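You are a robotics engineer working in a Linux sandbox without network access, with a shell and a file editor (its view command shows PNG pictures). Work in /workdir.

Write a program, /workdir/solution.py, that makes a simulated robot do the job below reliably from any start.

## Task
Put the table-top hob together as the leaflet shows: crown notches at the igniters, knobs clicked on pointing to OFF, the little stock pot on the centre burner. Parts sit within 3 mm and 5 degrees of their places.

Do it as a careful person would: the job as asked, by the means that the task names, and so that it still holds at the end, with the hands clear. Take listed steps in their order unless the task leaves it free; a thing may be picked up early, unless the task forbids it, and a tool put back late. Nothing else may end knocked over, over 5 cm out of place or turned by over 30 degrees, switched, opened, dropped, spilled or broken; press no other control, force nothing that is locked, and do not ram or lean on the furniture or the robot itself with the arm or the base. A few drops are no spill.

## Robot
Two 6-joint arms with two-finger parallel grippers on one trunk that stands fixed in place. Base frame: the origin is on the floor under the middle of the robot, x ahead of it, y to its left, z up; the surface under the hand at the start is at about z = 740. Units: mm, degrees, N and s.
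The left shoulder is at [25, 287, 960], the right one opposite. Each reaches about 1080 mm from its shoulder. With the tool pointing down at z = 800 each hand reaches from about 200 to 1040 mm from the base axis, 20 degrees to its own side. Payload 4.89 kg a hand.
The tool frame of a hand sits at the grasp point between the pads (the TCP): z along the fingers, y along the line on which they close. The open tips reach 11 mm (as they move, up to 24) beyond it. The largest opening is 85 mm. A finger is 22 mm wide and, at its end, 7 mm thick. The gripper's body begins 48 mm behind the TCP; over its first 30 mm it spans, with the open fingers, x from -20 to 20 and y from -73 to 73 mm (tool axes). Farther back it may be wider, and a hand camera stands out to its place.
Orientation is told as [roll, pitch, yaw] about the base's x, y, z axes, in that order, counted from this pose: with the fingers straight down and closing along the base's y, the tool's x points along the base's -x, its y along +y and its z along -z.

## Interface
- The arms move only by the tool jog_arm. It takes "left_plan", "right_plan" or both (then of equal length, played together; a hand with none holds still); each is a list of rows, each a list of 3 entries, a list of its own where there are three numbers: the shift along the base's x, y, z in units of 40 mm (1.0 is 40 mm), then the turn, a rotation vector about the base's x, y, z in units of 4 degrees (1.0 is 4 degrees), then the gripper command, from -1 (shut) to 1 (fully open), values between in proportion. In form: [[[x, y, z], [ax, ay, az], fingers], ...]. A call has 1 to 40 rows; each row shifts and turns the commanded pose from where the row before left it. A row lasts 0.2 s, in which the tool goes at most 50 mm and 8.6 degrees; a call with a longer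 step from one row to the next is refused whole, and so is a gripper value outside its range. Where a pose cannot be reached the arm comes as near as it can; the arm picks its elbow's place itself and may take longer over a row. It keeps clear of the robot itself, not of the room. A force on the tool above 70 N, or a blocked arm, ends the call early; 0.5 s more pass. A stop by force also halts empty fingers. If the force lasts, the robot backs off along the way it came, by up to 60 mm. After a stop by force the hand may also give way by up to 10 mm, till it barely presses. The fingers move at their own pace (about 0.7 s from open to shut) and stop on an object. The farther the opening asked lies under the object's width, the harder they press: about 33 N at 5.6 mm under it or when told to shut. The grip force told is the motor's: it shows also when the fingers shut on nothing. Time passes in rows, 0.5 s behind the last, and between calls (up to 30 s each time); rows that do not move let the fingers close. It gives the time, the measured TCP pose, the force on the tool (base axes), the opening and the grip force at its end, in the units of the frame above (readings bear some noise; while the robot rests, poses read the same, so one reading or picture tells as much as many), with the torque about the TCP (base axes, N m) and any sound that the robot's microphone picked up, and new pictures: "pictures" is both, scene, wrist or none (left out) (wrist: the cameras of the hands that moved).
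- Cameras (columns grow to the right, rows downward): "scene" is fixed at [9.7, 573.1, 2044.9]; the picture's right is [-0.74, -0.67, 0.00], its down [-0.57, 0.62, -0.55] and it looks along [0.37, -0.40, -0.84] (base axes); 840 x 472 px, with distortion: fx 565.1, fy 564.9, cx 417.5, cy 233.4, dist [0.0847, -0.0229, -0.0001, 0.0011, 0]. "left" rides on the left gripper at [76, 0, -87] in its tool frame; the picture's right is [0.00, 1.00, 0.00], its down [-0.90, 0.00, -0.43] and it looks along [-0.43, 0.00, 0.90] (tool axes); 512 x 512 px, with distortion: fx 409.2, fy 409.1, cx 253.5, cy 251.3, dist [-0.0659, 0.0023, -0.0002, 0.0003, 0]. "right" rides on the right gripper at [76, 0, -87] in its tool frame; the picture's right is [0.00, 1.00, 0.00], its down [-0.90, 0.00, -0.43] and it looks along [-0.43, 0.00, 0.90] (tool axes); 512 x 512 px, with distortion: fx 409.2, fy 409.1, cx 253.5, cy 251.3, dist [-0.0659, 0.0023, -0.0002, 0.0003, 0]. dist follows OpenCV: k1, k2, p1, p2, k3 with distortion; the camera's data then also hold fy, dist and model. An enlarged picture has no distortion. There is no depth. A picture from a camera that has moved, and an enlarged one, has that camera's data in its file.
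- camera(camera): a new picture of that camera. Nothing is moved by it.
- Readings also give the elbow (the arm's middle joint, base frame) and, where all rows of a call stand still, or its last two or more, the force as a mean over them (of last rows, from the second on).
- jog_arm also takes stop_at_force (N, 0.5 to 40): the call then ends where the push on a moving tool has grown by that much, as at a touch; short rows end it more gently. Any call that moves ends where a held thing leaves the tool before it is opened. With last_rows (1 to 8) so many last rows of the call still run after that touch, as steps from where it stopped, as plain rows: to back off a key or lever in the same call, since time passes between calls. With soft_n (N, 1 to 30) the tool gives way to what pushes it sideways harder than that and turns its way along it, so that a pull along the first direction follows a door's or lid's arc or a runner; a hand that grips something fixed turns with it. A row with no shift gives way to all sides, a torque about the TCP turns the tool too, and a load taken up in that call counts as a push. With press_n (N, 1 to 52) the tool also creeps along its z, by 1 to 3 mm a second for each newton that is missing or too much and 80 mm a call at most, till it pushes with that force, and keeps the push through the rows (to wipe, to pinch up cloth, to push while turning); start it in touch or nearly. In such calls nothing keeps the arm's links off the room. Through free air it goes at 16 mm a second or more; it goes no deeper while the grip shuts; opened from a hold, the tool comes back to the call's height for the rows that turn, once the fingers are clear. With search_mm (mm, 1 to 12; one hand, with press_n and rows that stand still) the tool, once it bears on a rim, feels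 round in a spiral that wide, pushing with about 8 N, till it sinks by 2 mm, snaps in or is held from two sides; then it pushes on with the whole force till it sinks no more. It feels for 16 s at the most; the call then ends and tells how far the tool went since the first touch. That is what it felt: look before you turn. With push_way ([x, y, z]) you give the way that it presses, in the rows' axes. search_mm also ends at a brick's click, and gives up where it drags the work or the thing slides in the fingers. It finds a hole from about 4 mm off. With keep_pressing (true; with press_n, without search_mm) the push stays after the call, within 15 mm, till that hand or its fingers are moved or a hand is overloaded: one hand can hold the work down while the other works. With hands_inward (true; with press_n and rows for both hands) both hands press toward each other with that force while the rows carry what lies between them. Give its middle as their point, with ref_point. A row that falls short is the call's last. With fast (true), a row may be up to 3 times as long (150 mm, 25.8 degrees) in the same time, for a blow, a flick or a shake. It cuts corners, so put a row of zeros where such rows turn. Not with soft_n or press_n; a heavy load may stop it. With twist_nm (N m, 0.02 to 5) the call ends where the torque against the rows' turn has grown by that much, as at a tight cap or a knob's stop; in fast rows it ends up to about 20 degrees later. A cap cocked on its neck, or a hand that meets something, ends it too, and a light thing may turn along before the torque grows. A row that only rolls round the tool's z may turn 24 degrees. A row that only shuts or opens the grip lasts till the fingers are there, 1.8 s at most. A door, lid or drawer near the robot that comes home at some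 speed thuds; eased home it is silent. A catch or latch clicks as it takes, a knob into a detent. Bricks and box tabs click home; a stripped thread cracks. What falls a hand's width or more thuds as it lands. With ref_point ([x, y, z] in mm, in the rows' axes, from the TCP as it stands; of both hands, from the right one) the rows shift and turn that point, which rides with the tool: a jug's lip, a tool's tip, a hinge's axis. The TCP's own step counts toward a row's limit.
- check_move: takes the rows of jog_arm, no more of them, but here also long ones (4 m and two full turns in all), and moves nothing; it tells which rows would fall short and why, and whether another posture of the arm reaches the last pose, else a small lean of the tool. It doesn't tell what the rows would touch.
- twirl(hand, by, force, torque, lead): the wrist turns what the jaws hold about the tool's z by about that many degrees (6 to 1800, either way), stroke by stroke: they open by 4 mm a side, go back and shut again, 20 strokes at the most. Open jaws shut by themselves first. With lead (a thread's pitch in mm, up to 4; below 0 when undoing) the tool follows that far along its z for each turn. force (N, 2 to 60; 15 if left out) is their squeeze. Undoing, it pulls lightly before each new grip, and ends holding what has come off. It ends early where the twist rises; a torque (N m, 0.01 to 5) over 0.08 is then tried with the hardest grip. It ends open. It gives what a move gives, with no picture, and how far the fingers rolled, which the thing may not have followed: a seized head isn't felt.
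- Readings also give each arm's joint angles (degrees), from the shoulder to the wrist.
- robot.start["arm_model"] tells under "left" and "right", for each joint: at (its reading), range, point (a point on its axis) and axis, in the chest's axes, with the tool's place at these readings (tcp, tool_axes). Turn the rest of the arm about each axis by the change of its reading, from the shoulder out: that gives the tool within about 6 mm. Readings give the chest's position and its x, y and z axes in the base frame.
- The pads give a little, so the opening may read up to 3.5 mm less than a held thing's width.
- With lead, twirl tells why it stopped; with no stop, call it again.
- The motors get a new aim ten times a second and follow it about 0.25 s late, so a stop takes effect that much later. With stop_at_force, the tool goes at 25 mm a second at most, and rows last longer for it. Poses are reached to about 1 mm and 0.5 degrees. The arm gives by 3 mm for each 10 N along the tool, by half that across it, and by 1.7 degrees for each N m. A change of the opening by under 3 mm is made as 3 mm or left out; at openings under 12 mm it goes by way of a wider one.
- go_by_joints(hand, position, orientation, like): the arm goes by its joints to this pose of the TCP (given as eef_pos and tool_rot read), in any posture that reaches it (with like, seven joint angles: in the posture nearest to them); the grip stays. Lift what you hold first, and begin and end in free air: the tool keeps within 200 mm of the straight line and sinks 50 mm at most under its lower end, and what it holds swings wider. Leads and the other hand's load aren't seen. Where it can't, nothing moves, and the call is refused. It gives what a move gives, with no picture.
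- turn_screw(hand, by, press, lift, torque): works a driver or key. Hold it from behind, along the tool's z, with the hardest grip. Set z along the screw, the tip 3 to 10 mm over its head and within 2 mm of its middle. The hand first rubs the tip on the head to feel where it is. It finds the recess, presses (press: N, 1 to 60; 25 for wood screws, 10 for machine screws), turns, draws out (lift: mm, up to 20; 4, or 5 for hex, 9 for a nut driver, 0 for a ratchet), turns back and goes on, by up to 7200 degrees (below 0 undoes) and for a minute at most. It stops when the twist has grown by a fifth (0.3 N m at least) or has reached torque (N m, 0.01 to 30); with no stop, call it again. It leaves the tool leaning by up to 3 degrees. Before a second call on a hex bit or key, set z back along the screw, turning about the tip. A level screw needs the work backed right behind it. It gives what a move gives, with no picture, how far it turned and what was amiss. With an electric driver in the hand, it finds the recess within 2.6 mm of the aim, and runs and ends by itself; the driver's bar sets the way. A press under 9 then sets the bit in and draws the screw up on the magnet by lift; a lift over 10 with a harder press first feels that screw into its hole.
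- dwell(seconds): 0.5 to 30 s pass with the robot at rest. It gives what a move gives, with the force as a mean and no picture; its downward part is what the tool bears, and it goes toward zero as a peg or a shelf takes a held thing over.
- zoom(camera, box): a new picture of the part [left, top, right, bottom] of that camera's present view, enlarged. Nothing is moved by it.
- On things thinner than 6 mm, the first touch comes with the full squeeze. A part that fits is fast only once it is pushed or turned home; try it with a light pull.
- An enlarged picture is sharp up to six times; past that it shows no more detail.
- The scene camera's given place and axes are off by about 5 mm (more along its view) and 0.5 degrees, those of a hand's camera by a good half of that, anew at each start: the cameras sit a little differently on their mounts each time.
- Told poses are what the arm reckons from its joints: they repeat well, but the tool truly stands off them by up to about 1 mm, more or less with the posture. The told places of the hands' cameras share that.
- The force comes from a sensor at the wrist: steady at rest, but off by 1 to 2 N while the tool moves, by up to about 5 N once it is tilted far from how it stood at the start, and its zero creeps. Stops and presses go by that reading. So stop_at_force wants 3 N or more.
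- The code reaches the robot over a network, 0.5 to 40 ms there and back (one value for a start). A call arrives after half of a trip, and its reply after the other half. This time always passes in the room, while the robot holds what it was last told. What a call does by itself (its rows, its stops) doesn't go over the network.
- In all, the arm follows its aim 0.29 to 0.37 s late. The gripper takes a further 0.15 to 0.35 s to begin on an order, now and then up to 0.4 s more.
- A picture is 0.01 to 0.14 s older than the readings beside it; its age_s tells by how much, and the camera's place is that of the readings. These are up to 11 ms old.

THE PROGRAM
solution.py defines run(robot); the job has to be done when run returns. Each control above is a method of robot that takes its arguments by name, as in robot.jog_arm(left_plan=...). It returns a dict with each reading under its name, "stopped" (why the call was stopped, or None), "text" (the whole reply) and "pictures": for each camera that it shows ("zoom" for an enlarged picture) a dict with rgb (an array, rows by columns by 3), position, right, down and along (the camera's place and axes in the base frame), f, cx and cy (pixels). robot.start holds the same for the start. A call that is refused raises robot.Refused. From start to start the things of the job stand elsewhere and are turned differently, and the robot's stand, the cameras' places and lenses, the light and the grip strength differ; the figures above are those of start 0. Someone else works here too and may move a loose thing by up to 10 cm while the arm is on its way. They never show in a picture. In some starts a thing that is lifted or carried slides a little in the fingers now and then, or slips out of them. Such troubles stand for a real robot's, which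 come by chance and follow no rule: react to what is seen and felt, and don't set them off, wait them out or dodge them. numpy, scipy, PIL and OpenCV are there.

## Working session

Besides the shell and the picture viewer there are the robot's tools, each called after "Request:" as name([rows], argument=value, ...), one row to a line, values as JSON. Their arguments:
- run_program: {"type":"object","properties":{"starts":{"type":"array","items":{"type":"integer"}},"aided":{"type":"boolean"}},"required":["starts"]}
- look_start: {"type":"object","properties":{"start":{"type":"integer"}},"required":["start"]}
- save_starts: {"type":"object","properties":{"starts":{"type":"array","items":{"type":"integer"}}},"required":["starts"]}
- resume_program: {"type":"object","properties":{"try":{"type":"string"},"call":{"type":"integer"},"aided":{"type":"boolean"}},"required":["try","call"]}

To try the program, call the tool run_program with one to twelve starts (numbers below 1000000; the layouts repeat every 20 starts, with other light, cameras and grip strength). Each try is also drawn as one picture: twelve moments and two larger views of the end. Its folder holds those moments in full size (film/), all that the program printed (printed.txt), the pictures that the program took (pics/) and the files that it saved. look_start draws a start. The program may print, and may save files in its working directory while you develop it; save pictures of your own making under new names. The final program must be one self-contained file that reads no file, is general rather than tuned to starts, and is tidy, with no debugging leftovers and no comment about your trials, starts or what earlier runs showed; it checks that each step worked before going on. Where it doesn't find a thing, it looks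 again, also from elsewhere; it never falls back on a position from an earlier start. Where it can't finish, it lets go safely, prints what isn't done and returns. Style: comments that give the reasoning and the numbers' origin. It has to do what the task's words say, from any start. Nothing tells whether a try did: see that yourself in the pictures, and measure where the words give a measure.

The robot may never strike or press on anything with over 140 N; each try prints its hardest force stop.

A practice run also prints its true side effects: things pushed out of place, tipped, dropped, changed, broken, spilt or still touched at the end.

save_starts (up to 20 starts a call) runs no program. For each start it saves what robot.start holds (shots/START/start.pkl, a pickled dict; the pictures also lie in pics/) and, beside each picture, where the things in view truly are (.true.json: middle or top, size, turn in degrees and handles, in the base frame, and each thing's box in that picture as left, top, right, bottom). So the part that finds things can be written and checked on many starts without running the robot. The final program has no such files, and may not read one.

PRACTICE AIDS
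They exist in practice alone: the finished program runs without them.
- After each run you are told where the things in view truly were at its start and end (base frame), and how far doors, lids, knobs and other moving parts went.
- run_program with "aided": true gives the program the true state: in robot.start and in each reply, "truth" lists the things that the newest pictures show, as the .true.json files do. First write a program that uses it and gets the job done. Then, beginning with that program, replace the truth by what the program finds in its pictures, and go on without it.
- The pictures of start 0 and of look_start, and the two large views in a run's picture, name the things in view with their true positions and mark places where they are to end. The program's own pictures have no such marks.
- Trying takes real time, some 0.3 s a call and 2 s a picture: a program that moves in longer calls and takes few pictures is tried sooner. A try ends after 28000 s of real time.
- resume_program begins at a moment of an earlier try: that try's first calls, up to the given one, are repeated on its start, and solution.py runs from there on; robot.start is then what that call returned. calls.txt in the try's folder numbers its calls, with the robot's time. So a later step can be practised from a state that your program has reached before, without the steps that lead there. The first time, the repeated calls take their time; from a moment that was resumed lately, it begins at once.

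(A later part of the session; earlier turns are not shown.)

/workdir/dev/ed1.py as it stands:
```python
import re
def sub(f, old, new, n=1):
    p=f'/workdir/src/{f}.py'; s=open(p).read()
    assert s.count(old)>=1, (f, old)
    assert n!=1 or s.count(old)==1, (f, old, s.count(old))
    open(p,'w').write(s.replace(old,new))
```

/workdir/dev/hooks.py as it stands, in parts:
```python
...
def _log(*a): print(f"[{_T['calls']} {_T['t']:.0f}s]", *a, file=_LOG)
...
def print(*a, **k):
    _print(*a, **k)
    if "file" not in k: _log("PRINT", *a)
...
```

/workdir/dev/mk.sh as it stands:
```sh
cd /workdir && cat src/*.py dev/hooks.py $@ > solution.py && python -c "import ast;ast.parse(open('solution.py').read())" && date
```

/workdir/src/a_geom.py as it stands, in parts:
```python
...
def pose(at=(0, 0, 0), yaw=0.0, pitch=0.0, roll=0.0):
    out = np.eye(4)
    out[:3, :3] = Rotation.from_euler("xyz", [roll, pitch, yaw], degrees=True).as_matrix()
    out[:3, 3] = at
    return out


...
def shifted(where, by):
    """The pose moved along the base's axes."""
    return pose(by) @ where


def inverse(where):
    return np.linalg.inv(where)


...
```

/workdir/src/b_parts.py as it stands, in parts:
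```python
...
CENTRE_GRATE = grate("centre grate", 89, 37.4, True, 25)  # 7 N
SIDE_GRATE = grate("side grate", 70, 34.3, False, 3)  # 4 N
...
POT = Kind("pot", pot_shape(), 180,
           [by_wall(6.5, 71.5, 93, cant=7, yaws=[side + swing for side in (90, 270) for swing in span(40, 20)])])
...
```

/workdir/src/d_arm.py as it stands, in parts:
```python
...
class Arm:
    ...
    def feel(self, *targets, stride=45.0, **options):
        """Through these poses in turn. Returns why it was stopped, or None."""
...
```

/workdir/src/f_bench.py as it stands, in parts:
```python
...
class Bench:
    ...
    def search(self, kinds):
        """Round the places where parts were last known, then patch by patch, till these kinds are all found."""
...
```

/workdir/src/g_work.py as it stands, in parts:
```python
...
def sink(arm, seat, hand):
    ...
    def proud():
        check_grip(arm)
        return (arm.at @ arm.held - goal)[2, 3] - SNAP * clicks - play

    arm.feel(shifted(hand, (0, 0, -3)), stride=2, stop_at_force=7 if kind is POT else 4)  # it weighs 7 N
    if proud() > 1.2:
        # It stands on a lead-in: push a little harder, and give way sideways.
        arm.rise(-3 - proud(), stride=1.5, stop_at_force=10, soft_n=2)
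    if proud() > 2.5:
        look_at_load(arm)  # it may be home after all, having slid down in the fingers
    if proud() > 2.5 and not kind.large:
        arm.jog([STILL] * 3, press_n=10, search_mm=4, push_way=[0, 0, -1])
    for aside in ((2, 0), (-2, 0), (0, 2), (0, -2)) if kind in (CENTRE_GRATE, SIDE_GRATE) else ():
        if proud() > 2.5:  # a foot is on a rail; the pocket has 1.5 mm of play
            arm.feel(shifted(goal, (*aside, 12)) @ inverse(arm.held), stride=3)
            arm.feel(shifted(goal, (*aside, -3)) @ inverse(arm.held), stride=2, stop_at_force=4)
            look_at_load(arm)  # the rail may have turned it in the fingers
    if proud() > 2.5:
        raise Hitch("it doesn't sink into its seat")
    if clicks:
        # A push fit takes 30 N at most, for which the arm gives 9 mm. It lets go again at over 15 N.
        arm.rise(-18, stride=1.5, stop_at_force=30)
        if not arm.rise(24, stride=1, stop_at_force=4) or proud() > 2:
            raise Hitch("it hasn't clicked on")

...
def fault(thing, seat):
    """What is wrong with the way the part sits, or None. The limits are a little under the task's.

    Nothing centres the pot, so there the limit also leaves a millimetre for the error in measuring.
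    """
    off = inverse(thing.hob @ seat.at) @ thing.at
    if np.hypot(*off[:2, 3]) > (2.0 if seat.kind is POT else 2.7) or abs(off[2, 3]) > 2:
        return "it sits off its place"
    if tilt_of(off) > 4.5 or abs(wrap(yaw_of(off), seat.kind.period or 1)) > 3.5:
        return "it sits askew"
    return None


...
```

```bash
cd /workdir; python3 - <<'E'
import glob,cv2,numpy as np
fs=[f for f in sorted(glob.glob('runs/041_start200/pics/*_zoom.png')) if 703<=int(f.split('/')[-1][:3])<=777]
print(len(fs))
ims=[]
for f in fs:
    im=cv2.resize(cv2.imread(f),(170,170),interpolation=cv2.INTER_AREA); cv2.putText(im,f.split('/')[-1][:3],(3,14),0,0.45,(0,255,255),1); ims.append(im)
while len(ims)%8: ims.append(0*ims[0])
cv2.imwrite('pics/k200.png',np.vstack([np.hstack(ims[i:i+8]) for i in range(0,len(ims),8)]))
E
```

```text
27
```

View /workdir/pics/k200.png

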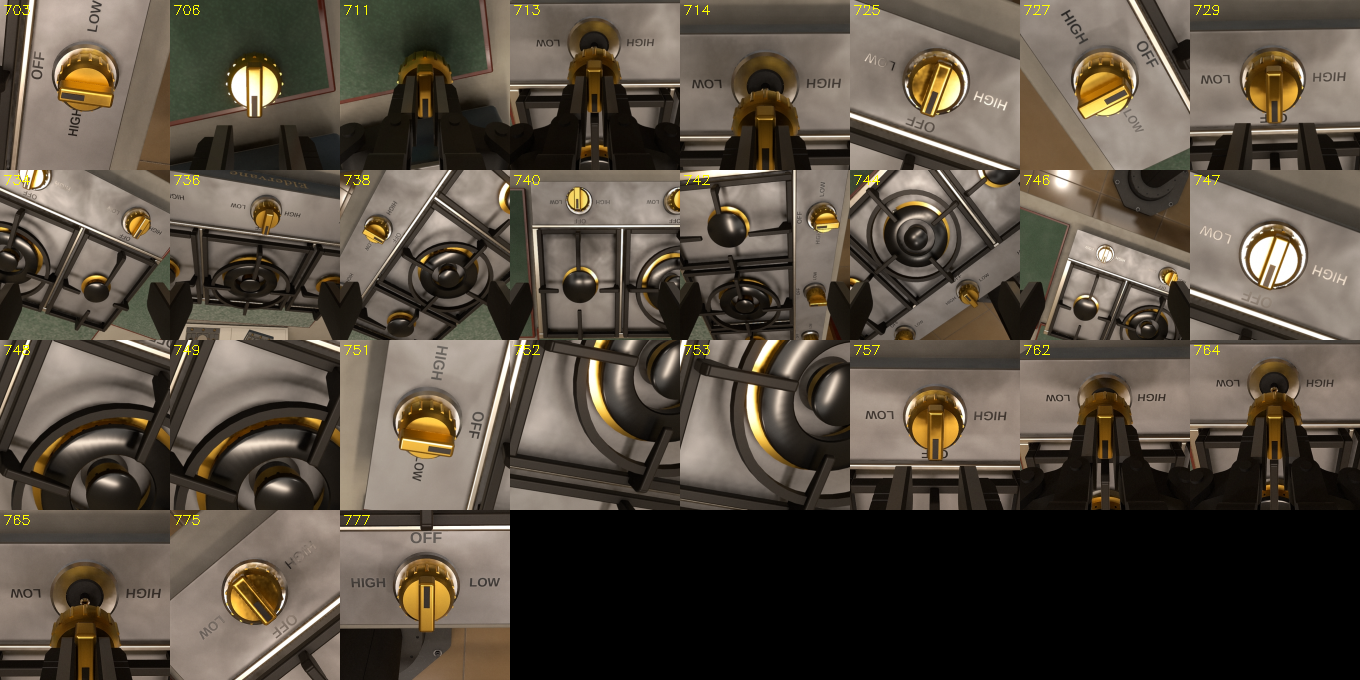

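```bash
cd /workdir; sh dev/mk.sh; wc -l solution.py
```

```text
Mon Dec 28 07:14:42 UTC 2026
1963 solution.py
```

Request:
run_program(starts=[200,206,207,210])

```text
start 200: the program ran to its end; ended at 1368 s after 660 calls; force stops 0; side effects: none; picture: runs/042_start200/film.png
truly, at the start (base frame, mm): table-top hob middle [555.0, 20.0, 781.0], turned -90.0 degrees; small burner crown middle [668.0, -424.0, 758.0], turned 157.0 degrees; small burner cover middle [695.0, -313.0, 755.0], turned -90.0 degrees; medium burner crown middle [610.0, -313.0, 758.0], turned 140.0 degrees; medium burner cover middle [507.0, -533.0, 746.0], turned -50.0 degrees; big burner crown middle [479.0, 398.0, 758.0], turned 68.0 degrees; ring burner cover middle [615.0, 394.0, 755.0], turned -92.0 degrees; inner burner cover middle [865.0, 373.0, 746.0], turned -109.0 degrees; side grate middle [825.0, 217.0, 771.0], turned -90.0 degrees; ringed centre grate middle [825.0, -155.0, 771.0], turned -90.0 degrees; side grate middle [825.0, 42.0, 771.0], turned -90.0 degrees; knob bezel middle [523.0, -291.0, 753.0], turned -90.0 degrees; knob bezel middle [630.0, -535.0, 744.0], turned 173.0 degrees; knob bezel middle [398.0, -289.0, 750.0], turned -7.0 degrees; little stock pot middle [880.0, -408.0, 803.0], turned -93.0 degrees; brass control knob middle [465.0, -285.0, 764.0], turned -13.0 degrees
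truly, at the end (base frame, mm): table-top hob middle [555.0, 20.0, 781.0], turned -90.0 degrees; small burner crown middle [588.0, 187.0, 816.0], turned -90.0 degrees; small burner cover middle [588.0, 187.0, 826.0], turned -90.0 degrees; medium burner crown middle [588.0, -147.0, 816.0], turned -90.0 degrees; medium burner cover middle [588.0, -146.0, 826.0], turned -50.0 degrees; big burner crown middle [588.0, 20.0, 816.0], turned -90.0 degrees; ring burner cover middle [588.0, 20.0, 826.0], turned -105.0 degrees; inner burner cover middle [588.0, 21.0, 831.0], turned -124.0 degrees; side grate middle [588.0, 189.0, 825.0], turned -90.0 degrees; ringed centre grate middle [588.0, 20.0, 825.0], turned -90.0 degrees; side grate middle [588.0, -147.0, 825.0], turned -90.0 degrees; knob bezel middle [443.0, 20.0, 807.0], turned -74.0 degrees; knob bezel middle [443.0, 187.0, 807.0], turned -171.0 degrees; little stock pot middle [588.0, 20.0, 911.0], turned -90.0 degrees; brass control knob middle [443.0, 20.0, 827.0], turned -89.0 degrees; brass control knob middle [443.0, 187.0, 827.0], turned -90.0 degrees
medium crown: it isn't where it was
middle grate: stopped in row 8 (right hand): the held thing left the tool; the commanded pose is now the measured one
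The hob is put together.
t 1368 cpu 224

start 206: the program ran to its end; ended at 1777 s after 822 calls; force stops 0; side effects: none; picture: runs/042_start206/film.png
truly, at the start (base frame, mm): table-top hob middle [705.0, 120.0, 781.0], turned -90.0 degrees; small burner crown middle [760.0, -307.0, 758.0], turned -20.0 degrees; small burner cover middle [845.0, -213.0, 755.0], turned -90.0 degrees; medium burner crown middle [760.0, -213.0, 758.0], turned 140.0 degrees; medium burner cover middle [845.0, -307.0, 755.0], turned -90.0 degrees; big burner crown middle [627.0, 490.0, 758.0], turned 70.0 degrees; ring burner cover middle [763.0, 490.0, 755.0], turned -90.0 degrees; inner burner crown middle [857.0, 535.0, 758.0], turned -90.0 degrees; inner burner cover middle [857.0, 450.0, 755.0], turned -90.0 degrees; side grate middle [975.0, 317.0, 771.0], turned -90.0 degrees; ringed centre grate middle [975.0, -55.0, 771.0], turned -90.0 degrees; side grate middle [975.0, 142.0, 771.0], turned -90.0 degrees; knob bezel middle [657.0, -424.0, 744.0], turned -33.0 degrees; knob bezel middle [672.0, -208.0, 753.0], turned -15.0 degrees; knob bezel middle [673.0, -329.0, 753.0], turned -90.0 degrees; little stock pot middle [1005.0, -293.0, 803.0], turned -90.0 degrees
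truly, at the end (base frame, mm): table-top hob middle [705.0, 120.0, 781.0], turned -90.0 degrees; small burner crown middle [738.0, 287.0, 816.0], turned -90.0 degrees; small burner cover middle [738.0, 287.0, 826.0], turned -87.0 degrees; big burner crown middle [739.0, 119.0, 816.0], turned -90.0 degrees; ring burner cover middle [739.0, 120.0, 826.0], turned -89.0 degrees; inner burner crown middle [738.0, 120.0, 821.0], turned -105.0 degrees; side grate middle [737.0, -48.0, 825.0], turned -90.0 degrees; ringed centre grate middle [739.0, 119.0, 825.0], turned -90.0 degrees; side grate middle [737.0, 287.0, 825.0], turned -90.0 degrees; knob bezel middle [593.0, 288.0, 807.0], turned -2.0 degrees; knob bezel middle [593.0, 120.0, 807.0], turned -60.0 degrees; little stock pot middle [738.0, 120.0, 911.0], turned -90.0 degrees; brass control knob middle [593.0, 287.0, 827.0], turned -91.0 degrees; brass control knob middle [593.0, 120.0, 827.0], turned -90.0 degrees
medium cover: the grip isn't of the right width
left grate: stopped in row 6 (left hand): the held thing left the tool; the commanded pose is now the measured one
left grate: it doesn't sink into its seat
right grate: it hangs by its edge
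right grate: stopped in row 18 (left hand): the held thing left the tool; the commanded pose is now the measured one
right bezel: stopped in row 6 (left hand): the held thing left the tool; the commanded pose is now the measured one
The hob is put together.
t 1777 cpu 338

start 207: the program ran to its end; ended at 1160 s after 576 calls; force stops 0; side effects: none; picture: runs/042_start207/film.png
truly, at the start (base frame, mm): table-top hob middle [605.0, -30.0, 781.0], turned -90.0 degrees; small burner crown middle [658.0, -480.0, 758.0], turned -43.0 degrees; small burner cover middle [745.0, -363.0, 755.0], turned -90.0 degrees; medium burner crown middle [660.0, -363.0, 758.0], turned 140.0 degrees; medium burner cover middle [751.0, -488.0, 755.0], turned -54.0 degrees; big burner crown middle [482.0, 360.0, 758.0], turned -165.0 degrees; ring burner cover middle [663.0, 340.0, 755.0], turned -90.0 degrees; inner burner crown middle [757.0, 385.0, 758.0], turned -90.0 degrees; inner burner cover middle [955.0, 334.0, 746.0], turned -135.0 degrees; side grate middle [875.0, 167.0, 771.0], turned -90.0 degrees; ringed centre grate middle [875.0, -205.0, 771.0], turned -90.0 degrees; side grate middle [875.0, -8.0, 771.0], turned -90.0 degrees; knob bezel middle [573.0, -341.0, 753.0], turned -90.0 degrees; knob bezel middle [599.0, -582.0, 744.0], turned -10.0 degrees; knob bezel middle [512.0, -582.0, 744.0], turned -10.0 degrees; little stock pot middle [925.0, -453.0, 803.0], turned -90.0 degrees
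truly, at the end (base frame, mm): table-top hob middle [605.0, -30.0, 781.0], turned -90.0 degrees; small burner crown middle [639.0, 137.0, 816.0], turned -89.0 degrees; small burner cover middle [639.0, 137.0, 826.0], turned -90.0 degrees; medium burner crown middle [639.0, -197.0, 816.0], turned -90.0 degrees; medium burner cover middle [639.0, -198.0, 826.0], turned -54.0 degrees; big burner crown middle [638.0, -30.0, 816.0], turned -90.0 degrees; ring burner cover middle [638.0, -30.0, 826.0], turned -120.0 degrees; inner burner crown middle [638.0, -30.0, 821.0], turned -105.0 degrees; side grate middle [639.0, 138.0, 825.0], turned -90.0 degrees; ringed centre grate middle [639.0, -29.0, 825.0], turned -90.0 degrees; side grate middle [638.0, -198.0, 825.0], turned -90.0 degrees; knob bezel middle [493.0, 138.0, 807.0], turned 35.0 degrees; little stock pot middle [638.0, -29.0, 911.0], turned -90.0 degrees; brass control knob middle [493.0, 137.0, 827.0], turned -90.0 degrees
The hob is put together.
t 1160 cpu 168

start 210: the program ran to its end; ended at 1326 s after 629 calls; force stops 0; side effects: none; picture: runs/042_start210/film.png
truly, at the start (base frame, mm): table-top hob middle [555.0, 70.0, 781.0], turned -90.0 degrees; small burner crown middle [610.0, -357.0, 758.0], turned -20.0 degrees; small burner cover middle [698.0, -286.0, 755.0], turned 71.0 degrees; medium burner crown middle [610.0, -263.0, 758.0], turned 140.0 degrees; medium burner cover middle [596.0, -488.0, 746.0], turned -23.0 degrees; big burner crown middle [446.0, 432.0, 758.0], turned 10.0 degrees; ring burner cover middle [613.0, 440.0, 755.0], turned -90.0 degrees; inner burner crown middle [707.0, 485.0, 758.0], turned -90.0 degrees; inner burner cover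 middle [873.0, 453.0, 746.0], turned 127.0 degrees; side grate middle [825.0, 267.0, 771.0], turned -90.0 degrees; ringed centre grate middle [840.0, -107.0, 771.0], turned 0.0 degrees; side grate middle [825.0, 92.0, 771.0], turned -90.0 degrees; knob bezel middle [523.0, -241.0, 753.0], turned -90.0 degrees; knob bezel middle [486.0, -480.0, 744.0], turned 13.0 degrees; knob bezel middle [523.0, -379.0, 753.0], turned -90.0 degrees; little stock pot middle [856.0, -365.0, 803.0], turned -81.0 degrees
truly, at the end (base frame, mm): table-top hob middle [555.0, 70.0, 781.0], turned -90.0 degrees; small burner crown middle [588.0, 237.0, 816.0], turned -90.0 degrees; small burner cover middle [587.0, 236.0, 826.0], turned 87.0 degrees; medium burner crown middle [588.0, -97.0, 816.0], turned -90.0 degrees; medium burner cover middle [588.0, -97.0, 826.0], turned -8.0 degrees; big burner crown middle [588.0, 70.0, 816.0], turned -90.0 degrees; ring burner cover middle [588.0, 70.0, 826.0], turned -106.0 degrees; inner burner crown middle [588.0, 71.0, 821.0], turned -90.0 degrees; inner burner cover middle [587.0, 70.0, 831.0], turned 127.0 degrees; side grate middle [588.0, 236.0, 825.0], turned -90.0 degrees; ringed centre grate middle [589.0, 70.0, 825.0], turned 90.0 degrees; side grate middle [589.0, -96.0, 825.0], turned -90.0 degrees; knob bezel middle [443.0, -97.0, 807.0], turned -75.0 degrees; knob bezel middle [444.0, 237.0, 807.0], turned 29.0 degrees; knob bezel middle [443.0, 71.0, 807.0], turned -75.0 degrees; little stock pot middle [589.0, 70.0, 911.0], turned -90.0 degrees
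middle grate: it doesn't sink into its seat
The hob is put together.
t 1326 cpu 217
```

```bash
cd /workdir; f() { n=$(grep -n "doesn't sink" $1 | head -1 | cut -d: -f1); head -$n $1 | tac | sed '/PLAN/q' | tac | grep -v "genexpr\|follow_hob" | sed "s/stopped in row \([0-9]*\) ([a-z]* hand): the force.*/STOP\1/; s/{'stop_at_force': /{/" | cut -c1-150 | head -$2; }; f runs/042_start206/log.txt 32; echo; f runs/042_start210/log.txt 24
python3 - <<'E'
import re,glob,numpy as np,collections
D=collections.defaultdict(list)
for f in glob.glob('/workdir/runs/03[89]_*/log.txt')+glob.glob('/workdir/runs/042_*/log.txt'):
    for l in open(f):
        m=re.search(r'RESULT (.*?) \[(.*?)\] y(\S+) t(\S+) s(\S+) None',l)
        if m:
            v=np.array(m[2].split(),float); k=m[1].split()[-1] if 'grate' not in m[1] else m[1]
            D[k].append((np.hypot(*v[:2]),abs(v[2]),float(m[4])))
for k,v in D.items(): v=np.array(v); print(k,len(v),'xy med/max',np.median(v[:,0]).round(2),v[:,0].max().round(2),'z',np.median(v[:,1]).round(2),v[:,1].max(),'tilt max',v[:,2].max())
E
```

```text
[461 905s] PLAN left grate -> left grate left [237.94  22.36 -52.74] y0.1 t0.1 grip [-66.2    0.    48.43] y-90.0 t0.0 turn 0 merit 10.2 cpu 0.3
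[463 925s]   jog left 8 {10} [171.79  22.82  56.  ] y-89.8 t0.4 F [0.4, 0.0, 1.2] w 75.1 g 0.1 []
[464 925s]   fit take [464] [238.21  22.67 -53.13] y0.3 t0.4 d [ 0.27  0.31 -0.39] [ 0.1 -0.2  0.2] s0.81
[465 928s]   jog left 13 {6} [171.66  21.51   9.29] y-89.8 t0.2 F [0.2, -0.3, 1.5] w 75.1 g 0.0 []
[466 930s]   jog left 7 {6} [171.78  22.73  -5.1 ] y-89.8 t0.4 F [0.3, 0.0, 1.1] w 75.1 g 0.0 []
[467 932s]   jog left 2 {} [171.48  22.83  -5.1 ] y-89.8 t0.3 F [0.6, -0.7, 0.8] w 63.6 g 23.0 []
[469 934s]   held [  0.52  65.63 -47.92] y89.7 t0.3 moved [-0.13 -1.02  0.21] [-0.5 -0.  -0.4]
[471 943s]   jog left 10 {10} [-65.3  166.96  76.3 ] y-89.8 t0.8 F [0.0, 0.2, -3.5] w 63.6 g 22.6 []
[472 943s]   held [  0.22  65.44 -47.37] y89.6 t0.2 moved [-0.3  -0.2   0.54] [ 0.   0.2 -0.1]
[473 943s]   fit sight_seat [473] [ -0.8  166.16   0.19] y0.1 t0.1 d [-0.89 -0.92 -0.87] [ 0. -0.  0.] s0.71
[475 949s]   jog left 8 {10} [-66.7  166.16  74.59] y-89.3 t0.3 F [0.0, 0.3, -3.4] w 63.6 g 23.3 []
[476 950s]   jog left 5 {6} [-66.08 165.68  66.49] y-89.8 t0.6 F [-0.2, 0.0, -3.5] w 63.6 g 22.9 []
[477 952s]   jog left 5 {6} [-67.17 165.49  59.59] y-89.3 t0.5 F [0.2, 0.3, -3.7] w 63.6 g 23.4 []
[477 952s]   goal [-66.49 165.82  47.21] y-89.5 t0.3 now off [-0.66 -0.31 12.38] [-0.4  0.   0.2]
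[478 954s]   jog left 11 {4} [-66.76 165.51  52.29] y-89.3 t0.4 F [0.2, 0.0, -3.3] w 63.6 g 22.9 ["STOP8
[479 956s]   jog left 9 {10, 'soft_n': 2} [-66.76 165.61  52.19] y-89.2 t0.4 F [1.2, -0.2, -0.4] w 63.6 g 23.2 ["STOP6
[480 956s]   held [  1.48  64.21 -49.74] y89.0 t1.1 moved [ 1.26 -1.22 -2.37] [-0.6  0.8 -0.6]
[482 961s]   jog left 11 {4} [-64.16 166.81  52.5 ] y-88.7 t1.2 F [0.1, -1.1, -3.2] w 63.6 g 23.6 ["STOP8
[483 961s]   held [  0.84  64.9  -50.27] y89.0 t1.9 moved [-0.65  0.68 -0.53] [-0.3  0.7  0. ]
[485 965s]   jog left 11 {4} [-67.77 166.69  59.09] y-89.2 t1.8 F [1.6, 0.7, -4.4] w 63.6 g 23.1 ["STOP4
[486 965s]   held [  1.52  65.22 -47.83] y89.5 t1.9 moved [0.68 0.32 2.44] [ 0.7 -3.3  0.5]
[488 969s]   jog left 11 {4} [-66.56 167.71  51.9 ] y-89.1 t2.2 F [0.8, -0.6, -3.0] w 63.6 g 23.5 ["STOP8
[489 969s]   held [  0.7   65.24 -48.42] y89.4 t0.8 moved [-0.82  0.02 -0.59] [-0.2  2.2 -0.1]
[491 974s]   jog left 11 {4} [-67.26 164.2   55.79] y-89.3 t0.7 F [0.4, -0.1, -3.7] w 63.6 g 23.6 ["STOP6
[492 974s]   held [  0.21  65.22 -48.43] y89.5 t1.2 moved [-0.49 -0.02 -0.01] [-0.1  0.6  0.1]
[492 974s]   SUNK left grate off [-0.76 -1.61  8.58] [-0.6 -0.1  0.2]
[493 977s]   jog left 9 {30} [-66.91 163.75  83.89] y-89.3 t0.7 F [0.2, 0.6, -4.3] w 63.6 g 23.3 []
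[495 990s]   jog left 26 {10} [172.24  20.58  22.69] y-89.8 t0.5 F [-0.3, 0.0, -3.7] w 63.6 g 23.5 []
[496 993s]   jog left 13 {4} [171.48  23.03  -4.6 ] y-89.6 t0.5 F [0.0, 0.2, -2.1] w 63.6 g 23.6 []
[497 996s]   jog left 2 {} [170.28  23.43  -6.2 ] y-90.0 t0.6 F [0.1, -0.4, 1.7] w 70.3 g 0.1 []
[511 1019s] FOLLOW left [ 0.  0. -0.] y0.0 t0.0
[511 1019s] PRINT left grate: it doesn't sink into its seat

[341 646s] PLAN middle grate -> middle grate left [ 252.45 -176.23  -53.05] y90.0 t0.3 grip [70.35 -0.   40.46] y-90.0 t11.9 turn 0 merit 17.3 cpu 0.9
[344 659s]   fit take [344] [ 253.87 -176.49  -51.63] y90.1 t0.4 d [-0.26 -1.43  1.41] [-0.   0.2  0.1] s0.74
[345 662s]   jog left 13 {6} [ 254.19 -102.63    1.99] y-0.1 t12.0 F [1.2, -1.2, 0.3] w 76.8 g 0.1 []
[346 665s]   jog left 7 {6} [ 253.46 -106.32  -10.51] y-0.1 t12.0 F [0.1, -0.3, 0.2] w 76.8 g 0.0 []
[347 666s]   jog left 2 {} [ 253.46 -106.52  -10.21] y-0.1 t12.0 F [0.7, -1.0, 2.4] w 65.7 g 42.1 []
[349 668s]   held [ -0.5  -60.73 -54.46] y89.9 t11.1 moved [-0.64 -0.86  0.56] [-0.7 -0.1 -0.2]
[351 677s]   jog left 6 {10} [71.11 -1.13 83.37] y-89.9 t11.0 F [0.2, -1.6, -6.9] w 65.7 g 41.6 []
[352 677s]   held [ -0.43 -59.84 -53.83] y89.9 t11.2 moved [0.07 0.89 0.63] [ 0.1 -0.1 -0. ]
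[353 677s]   fit sight_seat [353] [-0.41 -0.66  0.72] y0.0 t0.3 d [-1.51 -0.15 -0.13] [0. 0. 0.] s0.73
[355 682s]   jog left 7 {10} [68.68 -0.72 70.26] y-89.9 t10.8 F [0.1, -1.0, -6.6] w 65.7 g 41.3 []
[356 684s]   jog left 5 {6} [68.23 -0.82 61.16] y-89.9 t10.9 F [0.2, -0.9, -7.4] w 65.7 g 41.4 []
[357 686s]   jog left 5 {6} [67.87 -1.41 54.36] y-89.9 t10.9 F [0.4, -1.7, -7.2] w 65.7 g 41.3 []
[357 686s]   goal [68.51 -1.01 42.29] y-89.8 t10.9 now off [-0.57 -0.39 12.07] [ 0.   0.  -0.1]
[358 688s]   jog left 11 {4} [68.91 -0.61 45.66] y-89.6 t11.4 F [0.7, -1.3, -5.6] w 65.1 g 40.1 ["STOP9
[359 690s]   jog left 8 {10, 'soft_n': 2} [69.12 -0.51 45.06] y-89.7 t11.9 F [-0.3, -1.2, -6.7] w 65.1 g 39.4 ["STOP7
[360 690s]   held [ -0.79 -60.47 -54.03] y89.5 t10.1 moved [-0.36 -0.63 -0.2 ] [-1.1  0.7 -0.3]
[362 695s]   jog left 11 {4} [70.41 -0.71 46.87] y-89.5 t10.2 F [0.5, -1.1, -5.2] w 65.1 g 39.4 ["STOP9
[363 695s]   held [  0.51 -60.7  -53.44] y90.0 t9.8 moved [ 1.3  -0.23  0.58] [-0.4 -1.6  0.4]
[365 700s]   jog left 11 {4} [67.47 -1.32 54.55] y-89.9 t9.0 F [2.9, -2.2, -7.5] w 65.1 g 39.0 ["STOP5
[366 700s]   held [  0.13 -60.74 -54.36] y89.9 t10.2 moved [-0.38 -0.03 -0.91] [ 0.4 -0.2 -0.2]
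[368 704s]   jog left 11 {4} [68.51  0.79 46.46] y-89.9 t10.7 F [0.4, -1.3, -4.5] w 64.8 g 36.5 ["STOP9
[369 704s]   held [ -0.33 -61.35 -53.81] y89.5 t8.8 moved [-0.46 -0.62  0.55] [-1.4  0.1 -0.3]
[371 709s]   jog left 11 {4} [67.58 -3.51 52.75] y-89.4 t8.2 F [0.8, -0.8, -5.1] w 64.5 g 43.6 ["STOP6
[372 709s]   held [ -0.11 -61.33 -53.88] y89.4 t8.4 moved [ 0.22  0.03 -0.07] [-0.5 -0.3 -0.2]
crown 104 xy med/max 0.5 1.64 z 0.34 1.24 tilt max 0.5
cover 104 xy med/max 0.61 2.23 z 0.24 1.21 tilt max 0.5
middle grate 26 xy med/max 0.85 2.1 z 0.24 0.58 tilt max 0.3
left grate 26 xy med/max 1.05 1.83 z 0.22 0.84 tilt max 0.3
right grate 26 xy med/max 1.13 1.75 z 0.29 0.82 tilt max 0.3
bezel 78 xy med/max 0.44 1.39 z 0.29 0.99 tilt max 2.7
knob 78 xy med/max 0.22 0.9 z 0.34 1.44 tilt max 0.5
pot 25 xy med/max 0.62 1.38 z 0.12 0.78 tilt max 0.5
```

```bash
cd /workdir; python3 - <<'E'
import re,glob,numpy as np,collections
R=[]
for f in sorted(glob.glob('/workdir/runs/03[0189]_*/log.txt')+glob.glob('/workdir/runs/042_*/log.txt')):
    cur=None
    for l in open(f):
        m=re.search(r'PLAN (\w+) grate -> \w+ grate (\w+)',l)
        if m: cur=dict(f=f[14:26],seat=m[1],arm=m[2],probes=0,held=[]); continue
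        if 'PLAN' in l: cur=None
        if not cur: continue
        m=re.search(r'fit sight_seat \[\d+\] \[.*?\] \S+ \S+ d \[(.*?)\]',l)
        if m: cur['sight']=np.array(m[1].split(),float)
        m=re.search(r'held .* moved \[(.*?)\]',l)
        if m and 'yaw' not in cur: cur['held'].append(np.array(m[1].split(),float))
        m=re.search(r'goal \[.*?\] y(\S+)',l)
        if m: cur['yaw']=round(float(m[1])/90)*90
        if "{'stop_at_force': 4}" in l and 'yaw' in cur and 'sunk' not in cur: cur['probes']+=1
        m=re.search(r'SUNK .* off \[(.*?)\]',l)
        if m: cur['sunk']=np.array(m[1].split(),float)
        m=re.search(r'RESULT \w+ grate \[(.*?)\]',l)
        if m and 'sunk' in cur: cur['res']=np.array(m[1].split(),float); R.append(cur); cur=None
print(len(R), collections.Counter(r['probes'] for r in R))
G=collections.defaultdict(list)
for r in R: G[(r['arm'],r['yaw'],r['seat']=='middle')].append(r)
for k,v in sorted(G.items()):
    e=np.array([r['res'][:2]-r['sunk'][:2] for r in v]); s=np.array([r['sight'][:2] for r in v])
    print(k,len(v),'err mean',e.mean(0).round(2),'sd',e.std(0).round(2),'sight mean',s.mean(0).round(2),'sd',s.std(0).round(2),'probed',sum(r['probes']>1 for r in v))
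e=np.array([r['res'][:2]-r['sunk'][:2] for r in R]); s=np.array([r['sight'][:2] for r in R])
for i in (0,1): print('axis',i,'slope',np.polyfit(s[:,i],e[:,i],1).round(2),'corr',np.corrcoef(s[:,i],e[:,i])[0,1].round(2))
for r in R:
    if r['probes']>1: print(r['f'],r['seat'],r['arm'],r['yaw'],r['probes'],'sight',r['sight'][:2],'sunk',r['sunk'],'res',r['res'][:2])
E
```

```text
142 Counter({1: 131, 5: 8, 4: 2, 3: 1})
('left', -180, False) 1 err mean [0.58 1.67] sd [0. 0.] sight mean [1.39 1.4 ] sd [0. 0.] probed 0
('left', -90, False) 41 err mean [-0.16 -0.07] sd [0.93 0.78] sight mean [-0.04 -0.23] sd [0.78 0.44] probed 2
('left', -90, True) 2 err mean [  1.16 -12.85] sd [0.03 0.7 ] sight mean [-0.53 -1.49] sd [0.48 0.65] probed 2
('left', 0, False) 17 err mean [ 0.52 -0.48] sd [0.72 0.88] sight mean [ 0.54 -0.65] sd [0.44 0.69] probed 1
('left', 0, True) 25 err mean [ 0.8  -0.89] sd [0.43 2.64] sight mean [ 0.26 -0.15] sd [0.49 0.45] probed 3
('left', 90, False) 13 err mean [-0.22 -0.03] sd [0.53 0.3 ] sight mean [-0.23  0.27] sd [0.39 0.28] probed 0
('left', 90, True) 1 err mean [  0.82 -10.99] sd [0. 0.] sight mean [ 0.08 -1.76] sd [0. 0.] probed 1
('left', 180, False) 4 err mean [0.3  0.93] sd [0.53 0.39] sight mean [0.6  1.11] sd [0.74 0.17] probed 0
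('right', 0, False) 12 err mean [0.62 0.08] sd [0.84 0.67] sight mean [1.01 0.38] sd [0.66 0.48] probed 0
('right', 0, True) 16 err mean [ 0.74 -0.42] sd [0.32 2.48] sight mean [ 0.28 -0.04] sd [0.47 0.7 ] probed 1
('right', 90, False) 6 err mean [0.03 0.38] sd [0.67 1.13] sight mean [-0.19  0.35] sd [0.38 0.52] probed 0
('right', 90, True) 4 err mean [ 0.9  -2.56] sd [0.31 5.31] sight mean [-0.03 -0.58] sd [0.18 1.13] probed 1
axis 0 slope [0.74 0.18] corr 0.63
axis 1 slope [ 1.87 -0.34] corr 0.51
030_start100 right left -90 5 sight [-0.19 -0.07] sunk [-0.52 -1.07  1.18] res [-0.57 -1.31]
030_start111 right left -90 4 sight [-0.56 -0.79] sunk [0.16 1.9  0.94] res [-0.73  1.21]
030_start113 middle left 0 5 sight [-0.36  0.12] sunk [ 0.09 -2.27 13.04] res [ 1.19 -1.43]
031_start125 middle left 0 5 sight [0.9 1. ] sunk [ 0.29  1.07 11.66] res [  1.14 -12.53]
031_start125 middle right 90 5 sight [-0.32 -2.54] sunk [-0.11 -0.72  7.74] res [  1.3  -12.47]
031_start125 middle left -90 5 sight [-0.05 -0.84] sunk [0.12 0.98 6.79] res [  1.31 -12.57]
031_start125 middle left -90 5 sight [-1.01 -2.14] sunk [ 0.22 -0.37  7.03] res [  1.35 -12.52]
031_start125 middle right 0 5 sight [ 1.   -2.19] sunk [-0.05 -2.02  8.29] res [  1.25 -11.84]
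031_start125 middle left 90 5 sight [ 0.08 -1.76] sunk [ 0.23 -1.1   7.83] res [  1.05 -12.09]
038_start149 middle left 0 3 sight [0.55 0.49] sunk [-1.1  -0.9   1.52] res [-0.42 -1.02]
042_start207 left left 0 4 sight [ 1.61 -0.59] sunk [0.05 2.16 2.27] res [1.19 1.25]
```

```bash
cd /workdir; python3 - <<'E'
exec(open('dev/ed1.py').read())
sub('g_work','''    for aside in ((2, 0), (-2, 0), (0, 2), (0, -2)) if kind in (CENTRE_GRATE, SIDE_GRATE) else ():
        if proud() > 2.5:  # a foot is on a rail; the pocket has 1.5 mm of play
            arm.feel(shifted(goal, (*aside, 12)) @ inverse(arm.held), stride=3)
            arm.feel(shifted(goal, (*aside, -3)) @ inverse(arm.held), stride=2, stop_at_force=4)
''','''    for way in (45, 225, 135, 315, 0, 180, 90, 270) if kind in (CENTRE_GRATE, SIDE_GRATE) else ():
        if proud() > 2.5:
            # A foot is on a rail. The pocket has 1.5 mm of play, so diagonal steps of 2 mm leave no gap.
            aside = shifted(goal, 2 * pose(yaw=way)[:3, 0])
            arm.feel(shifted(aside, (0, 0, 12)) @ inverse(arm.held), stride=3)
            arm.feel(shifted(aside, (0, 0, -3)) @ inverse(arm.held), stride=2, stop_at_force=4)
''')
sub('g_work','(2.0 if seat.kind is POT else 2.7)','(1.7 if seat.kind is POT else 2.7)')
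sub('g_work','so there the limit also leaves a millimetre for the error in measuring.','so there the limit also leaves 1.3 mm for the error in measuring.')
E
cat > dev/aim.py <<'E'


# ======== development: aims grates 2.6 mm off, and stops after them
import random
_ss = sight_seat
def sight_seat(arm, seat):
    w = _ss(arm, seat)
    if seat.kind in (CENTRE_GRATE, SIDE_GRATE):
        a = random.uniform(0, 360); w = shifted(w, 2.6 * pose(yaw=a)[:3, 0]); _log("AIM", seat.name, round(a))
    return w
_seats = seats
def seats(): return _seats()[:11]
E
sh dev/mk.sh dev/aim.py; awk 'length>120' src/*.py
```

```text
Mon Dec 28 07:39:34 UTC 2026
```

Request:
run_program(starts=[202,204,208,209])

```text
start 202: the program ran to its end; ended at 1571 s after 686 calls; force stops 0; side effects: none; picture: runs/043_start202/film.png
truly, at the start (base frame, mm): table-top hob middle [605.0, 20.0, 781.0], turned -90.0 degrees; small burner crown middle [645.0, -413.0, 758.0], turned -103.0 degrees; small burner cover middle [745.0, -313.0, 755.0], turned -90.0 degrees; medium burner crown middle [660.0, -313.0, 758.0], turned 140.0 degrees; medium burner cover middle [745.0, -407.0, 755.0], turned -90.0 degrees; big burner crown middle [502.0, 364.0, 758.0], turned 38.0 degrees; ring burner cover middle [663.0, 390.0, 755.0], turned -90.0 degrees; inner burner crown middle [757.0, 435.0, 758.0], turned -90.0 degrees; inner burner cover middle [757.0, 350.0, 755.0], turned -90.0 degrees; side grate middle [875.0, 217.0, 771.0], turned -90.0 degrees; ringed centre grate middle [875.0, -155.0, 771.0], turned -90.0 degrees; side grate middle [875.0, 42.0, 771.0], turned -90.0 degrees; knob bezel middle [710.0, -530.0, 744.0], turned -89.0 degrees; knob bezel middle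 [646.0, -514.0, 744.0], turned 177.0 degrees; knob bezel middle [570.0, -543.0, 744.0], turned 27.0 degrees; little stock pot middle [906.0, -397.0, 803.0], turned -100.0 degrees
truly, at the end (base frame, mm): table-top hob middle [605.0, 20.0, 781.0], turned -90.0 degrees; medium burner crown middle [638.0, -147.0, 816.0], turned -90.0 degrees; medium burner cover middle [638.0, -147.0, 826.0], turned -87.0 degrees; big burner crown middle [639.0, 21.0, 816.0], turned -90.0 degrees; ring burner cover middle [639.0, 21.0, 826.0], turned -120.0 degrees; inner burner crown middle [638.0, 21.0, 821.0], turned -90.0 degrees; side grate middle [639.0, 187.0, 825.0], turned -90.0 degrees; ringed centre grate middle [639.0, 20.0, 825.0], turned -90.0 degrees; side grate middle [637.0, -146.0, 825.0], turned -90.0 degrees; knob bezel middle [710.0, -530.0, 744.0], turned -89.0 degrees; knob bezel middle [646.0, -514.0, 744.0], turned 177.0 degrees; knob bezel middle [570.0, -543.0, 744.0], turned 27.0 degrees; little stock pot middle [906.0, -397.0, 803.0], turned -100.0 degrees; brass control knob middle [577.0, -269.0, 764.0], turned -77.0 degrees; brass control knob middle [535.0, -403.0, 764.0], turned 127.0 degrees
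medium cover: it isn't where it was
middle grate: it doesn't sink into its seat
middle grate: it doesn't sink into its seat
left grate: it sits off its place
right grate: it doesn't sink into its seat
The hob is put together.
t 1571 cpu 411

start 204: the program ran to its end; ended at 1528 s after 653 calls; force stops 0; side effects: none; picture: runs/043_start204/film.png
truly, at the start (base frame, mm): table-top hob middle [605.0, 170.0, 781.0], turned -90.0 degrees; small burner crown middle [719.0, -348.0, 749.0], turned 109.0 degrees; small burner cover middle [748.0, -176.0, 755.0], turned 11.0 degrees; medium burner crown middle [660.0, -163.0, 758.0], turned 140.0 degrees; medium burner cover middle [745.0, -257.0, 755.0], turned -90.0 degrees; big burner crown middle [480.0, 546.0, 758.0], turned -164.0 degrees; ring burner cover middle [663.0, 540.0, 755.0], turned -90.0 degrees; inner burner crown middle [757.0, 585.0, 758.0], turned -90.0 degrees; inner burner cover middle [562.0, 680.0, 746.0], turned -24.0 degrees; side grate middle [875.0, 367.0, 771.0], turned -90.0 degrees; ringed centre grate middle [875.0, -5.0, 771.0], turned -90.0 degrees; side grate middle [875.0, 192.0, 771.0], turned -90.0 degrees; knob bezel middle [573.0, -141.0, 753.0], turned -90.0 degrees; knob bezel middle [654.0, -261.0, 753.0], turned 76.0 degrees; knob bezel middle [631.0, -341.0, 744.0], turned 157.0 degrees; little stock pot middle [915.0, -240.0, 803.0], turned -89.0 degrees
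truly, at the end (base frame, mm): table-top hob middle [605.0, 170.0, 781.0], turned -90.0 degrees; small burner crown middle [638.0, 337.0, 816.0], turned -90.0 degrees; small burner cover middle [638.0, 337.0, 826.0], turned 41.0 degrees; medium burner crown middle [638.0, 3.0, 816.0], turned -90.0 degrees; medium burner cover middle [638.0, 4.0, 826.0], turned -60.0 degrees; big burner crown middle [638.0, 170.0, 816.0], turned -89.0 degrees; ring burner cover middle [637.0, 170.0, 826.0], turned -119.0 degrees; inner burner crown middle [639.0, 170.0, 821.0], turned -90.0 degrees; inner burner cover middle [638.0, 170.0, 831.0], turned -24.0 degrees; side grate middle [639.0, 2.0, 825.0], turned -90.0 degrees; ringed centre grate middle [639.0, 169.0, 825.0], turned -90.0 degrees; side grate middle [638.0, 338.0, 825.0], turned -90.0 degrees; knob bezel middle [573.0, -141.0, 753.0], turned -90.0 degrees; knob bezel middle [654.0, -261.0, 753.0], turned 76.0 degrees; knob bezel middle [631.0, -341.0, 744.0], turned 157.0 degrees; little stock pot middle [915.0, -240.0, 803.0], turned -89.0 degrees
medium cover: it isn't where it was
middle grate: it doesn't sink into its seat
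right grate: it doesn't sink into its seat
right grate: it doesn't sink into its seat
The hob is put together.
t 1528 cpu 406

start 208: the program ran to its end; ended at 1279 s after 616 calls; force stops 0; side effects: none; picture: runs/043_start208/film.png
truly, at the start (base frame, mm): table-top hob middle [555.0, -30.0, 781.0], turned -90.0 degrees; small burner crown middle [610.0, -457.0, 758.0], turned -20.0 degrees; small burner cover middle [695.0, -363.0, 755.0], turned -90.0 degrees; medium burner crown middle [610.0, -363.0, 758.0], turned 140.0 degrees; medium burner cover middle [695.0, -457.0, 755.0], turned -90.0 degrees; big burner crown middle [441.0, 315.0, 758.0], turned -130.0 degrees; ring burner cover middle [613.0, 340.0, 755.0], turned -90.0 degrees; inner burner crown middle [707.0, 385.0, 758.0], turned -90.0 degrees; inner burner cover middle [707.0, 300.0, 755.0], turned -90.0 degrees; side grate middle [863.0, 251.0, 767.0], turned 170.0 degrees; ringed centre grate middle [825.0, -205.0, 771.0], turned -90.0 degrees; side grate middle [825.0, -8.0, 771.0], turned -90.0 degrees; knob bezel middle [455.0, -481.0, 753.0], turned -6.0 degrees; knob bezel middle [649.0, -569.0, 744.0], turned 180.0 degrees; knob bezel middle [469.0, -572.0, 744.0], turned -87.0 degrees; little stock pot middle [853.0, -441.0, 803.0], turned -98.0 degrees
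truly, at the end (base frame, mm): table-top hob middle [555.0, -30.0, 781.0], turned -90.0 degrees; small burner crown middle [588.0, 138.0, 816.0], turned -90.0 degrees; small burner cover middle [588.0, 138.0, 826.0], turned -60.0 degrees; medium burner crown middle [588.0, -196.0, 816.0], turned -90.0 degrees; medium burner cover middle [589.0, -196.0, 826.0], turned -91.0 degrees; big burner crown middle [588.0, -30.0, 816.0], turned -90.0 degrees; ring burner cover middle [588.0, -30.0, 826.0], turned -118.0 degrees; inner burner crown middle [589.0, -29.0, 821.0], turned -90.0 degrees; inner burner cover middle [588.0, -29.0, 831.0], turned -105.0 degrees; side grate middle [587.0, 136.0, 825.0], turned 90.0 degrees; ringed centre grate middle [588.0, -29.0, 825.0], turned -89.0 degrees; side grate middle [587.0, -196.0, 825.0], turned -90.0 degrees; knob bezel middle [455.0, -481.0, 753.0], turned -6.0 degrees; knob bezel middle [649.0, -569.0, 744.0], turned 180.0 degrees; knob bezel middle [469.0, -572.0, 744.0], turned -87.0 degrees; little stock pot middle [853.0, -440.0, 803.0], turned -98.0 degrees
medium cover: stopped in row 5 (right hand): the held thing left the tool; the commanded pose is now the measured one
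middle grate: stopped in row 7 (right hand): the force on the tool changed by as much as was asked; the commanded pose now lies on the row's line, as far along as the tool got
left grate: stopped in row 17 (left hand): the held thing left the tool; the commanded pose is now the measured one
left grate: it sits off its place
right grate: it sits off its place
right grate: it doesn't sink into its seat
The hob is put together.
t 1279 cpu 204

start 209: the program ran to its end; ended at 1484 s after 695 calls; force stops 0; side effects: none; picture: runs/043_start209/film.png
truly, at the start (base frame, mm): table-top hob middle [605.0, 20.0, 781.0], turned -90.0 degrees; small burner crown middle [734.0, -412.0, 758.0], turned 6.0 degrees; small burner cover middle [758.0, -301.0, 755.0], turned 103.0 degrees; medium burner crown middle [660.0, -313.0, 758.0], turned 140.0 degrees; medium burner cover middle [500.0, -543.0, 746.0], turned 171.0 degrees; big burner crown middle [527.0, 390.0, 758.0], turned 70.0 degrees; ring burner cover middle [663.0, 390.0, 755.0], turned -90.0 degrees; inner burner crown middle [757.0, 435.0, 758.0], turned -90.0 degrees; inner burner cover middle [757.0, 350.0, 755.0], turned -90.0 degrees; side grate middle [875.0, 217.0, 771.0], turned -90.0 degrees; ringed centre grate middle [875.0, -155.0, 771.0], turned -90.0 degrees; side grate middle [875.0, 42.0, 771.0], turned -90.0 degrees; knob bezel middle [573.0, -291.0, 753.0], turned -90.0 degrees; knob bezel middle [600.0, -504.0, 744.0], turned -93.0 degrees; knob bezel middle [693.0, -539.0, 744.0], turned -22.0 degrees; little stock pot middle [904.0, -387.0, 803.0], turned -91.0 degrees
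truly, at the end (base frame, mm): table-top hob middle [605.0, 20.0, 781.0], turned -90.0 degrees; small burner crown middle [638.0, 187.0, 816.0], turned -90.0 degrees; small burner cover middle [638.0, 188.0, 826.0], turned 118.0 degrees; medium burner crown middle [639.0, -147.0, 816.0], turned -90.0 degrees; medium burner cover middle [639.0, -146.0, 826.0], turned 171.0 degrees; big burner crown middle [638.0, 20.0, 816.0], turned -90.0 degrees; ring burner cover middle [638.0, 21.0, 826.0], turned -90.0 degrees; inner burner crown middle [638.0, 21.0, 821.0], turned -89.0 degrees; inner burner cover middle [638.0, 21.0, 831.0], turned -105.0 degrees; side grate middle [637.0, 186.0, 825.0], turned -90.0 degrees; ringed centre grate middle [638.0, 20.0, 825.0], turned -89.0 degrees; side grate middle [637.0, -148.0, 825.0], turned -90.0 degrees; knob bezel middle [573.0, -291.0, 753.0], turned -90.0 degrees; knob bezel middle [600.0, -504.0, 744.0], turned -93.0 degrees; knob bezel middle [693.0, -539.0, 744.0], turned -22.0 degrees; little stock pot middle [904.0, -388.0, 803.0], turned -93.0 degrees
inner crown: the fingers met something
middle grate: stopped in row 5 (right hand): the force on the tool changed by as much as was asked; the commanded pose now lies on the row's line, as far along as the tool got
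middle grate: stopped in row 5 (right hand): the force on the tool changed by as much as was asked; the commanded pose now lies on the row's line, as far along as the tool got
middle grate: stopped in row 5 (right hand): the force on the tool changed by as much as was asked; the commanded pose now lies on the row's line, as far along as the tool got
middle grate: stopped in row 5 (right hand): the force on the tool changed by as much as was asked; the commanded pose now lies on the row's line, as far along as the tool got
middle grate: it doesn't sink into its seat
left grate: it sits off its place
right grate: it doesn't sink into its seat
The hob is put together.
t 1484 cpu 316
```

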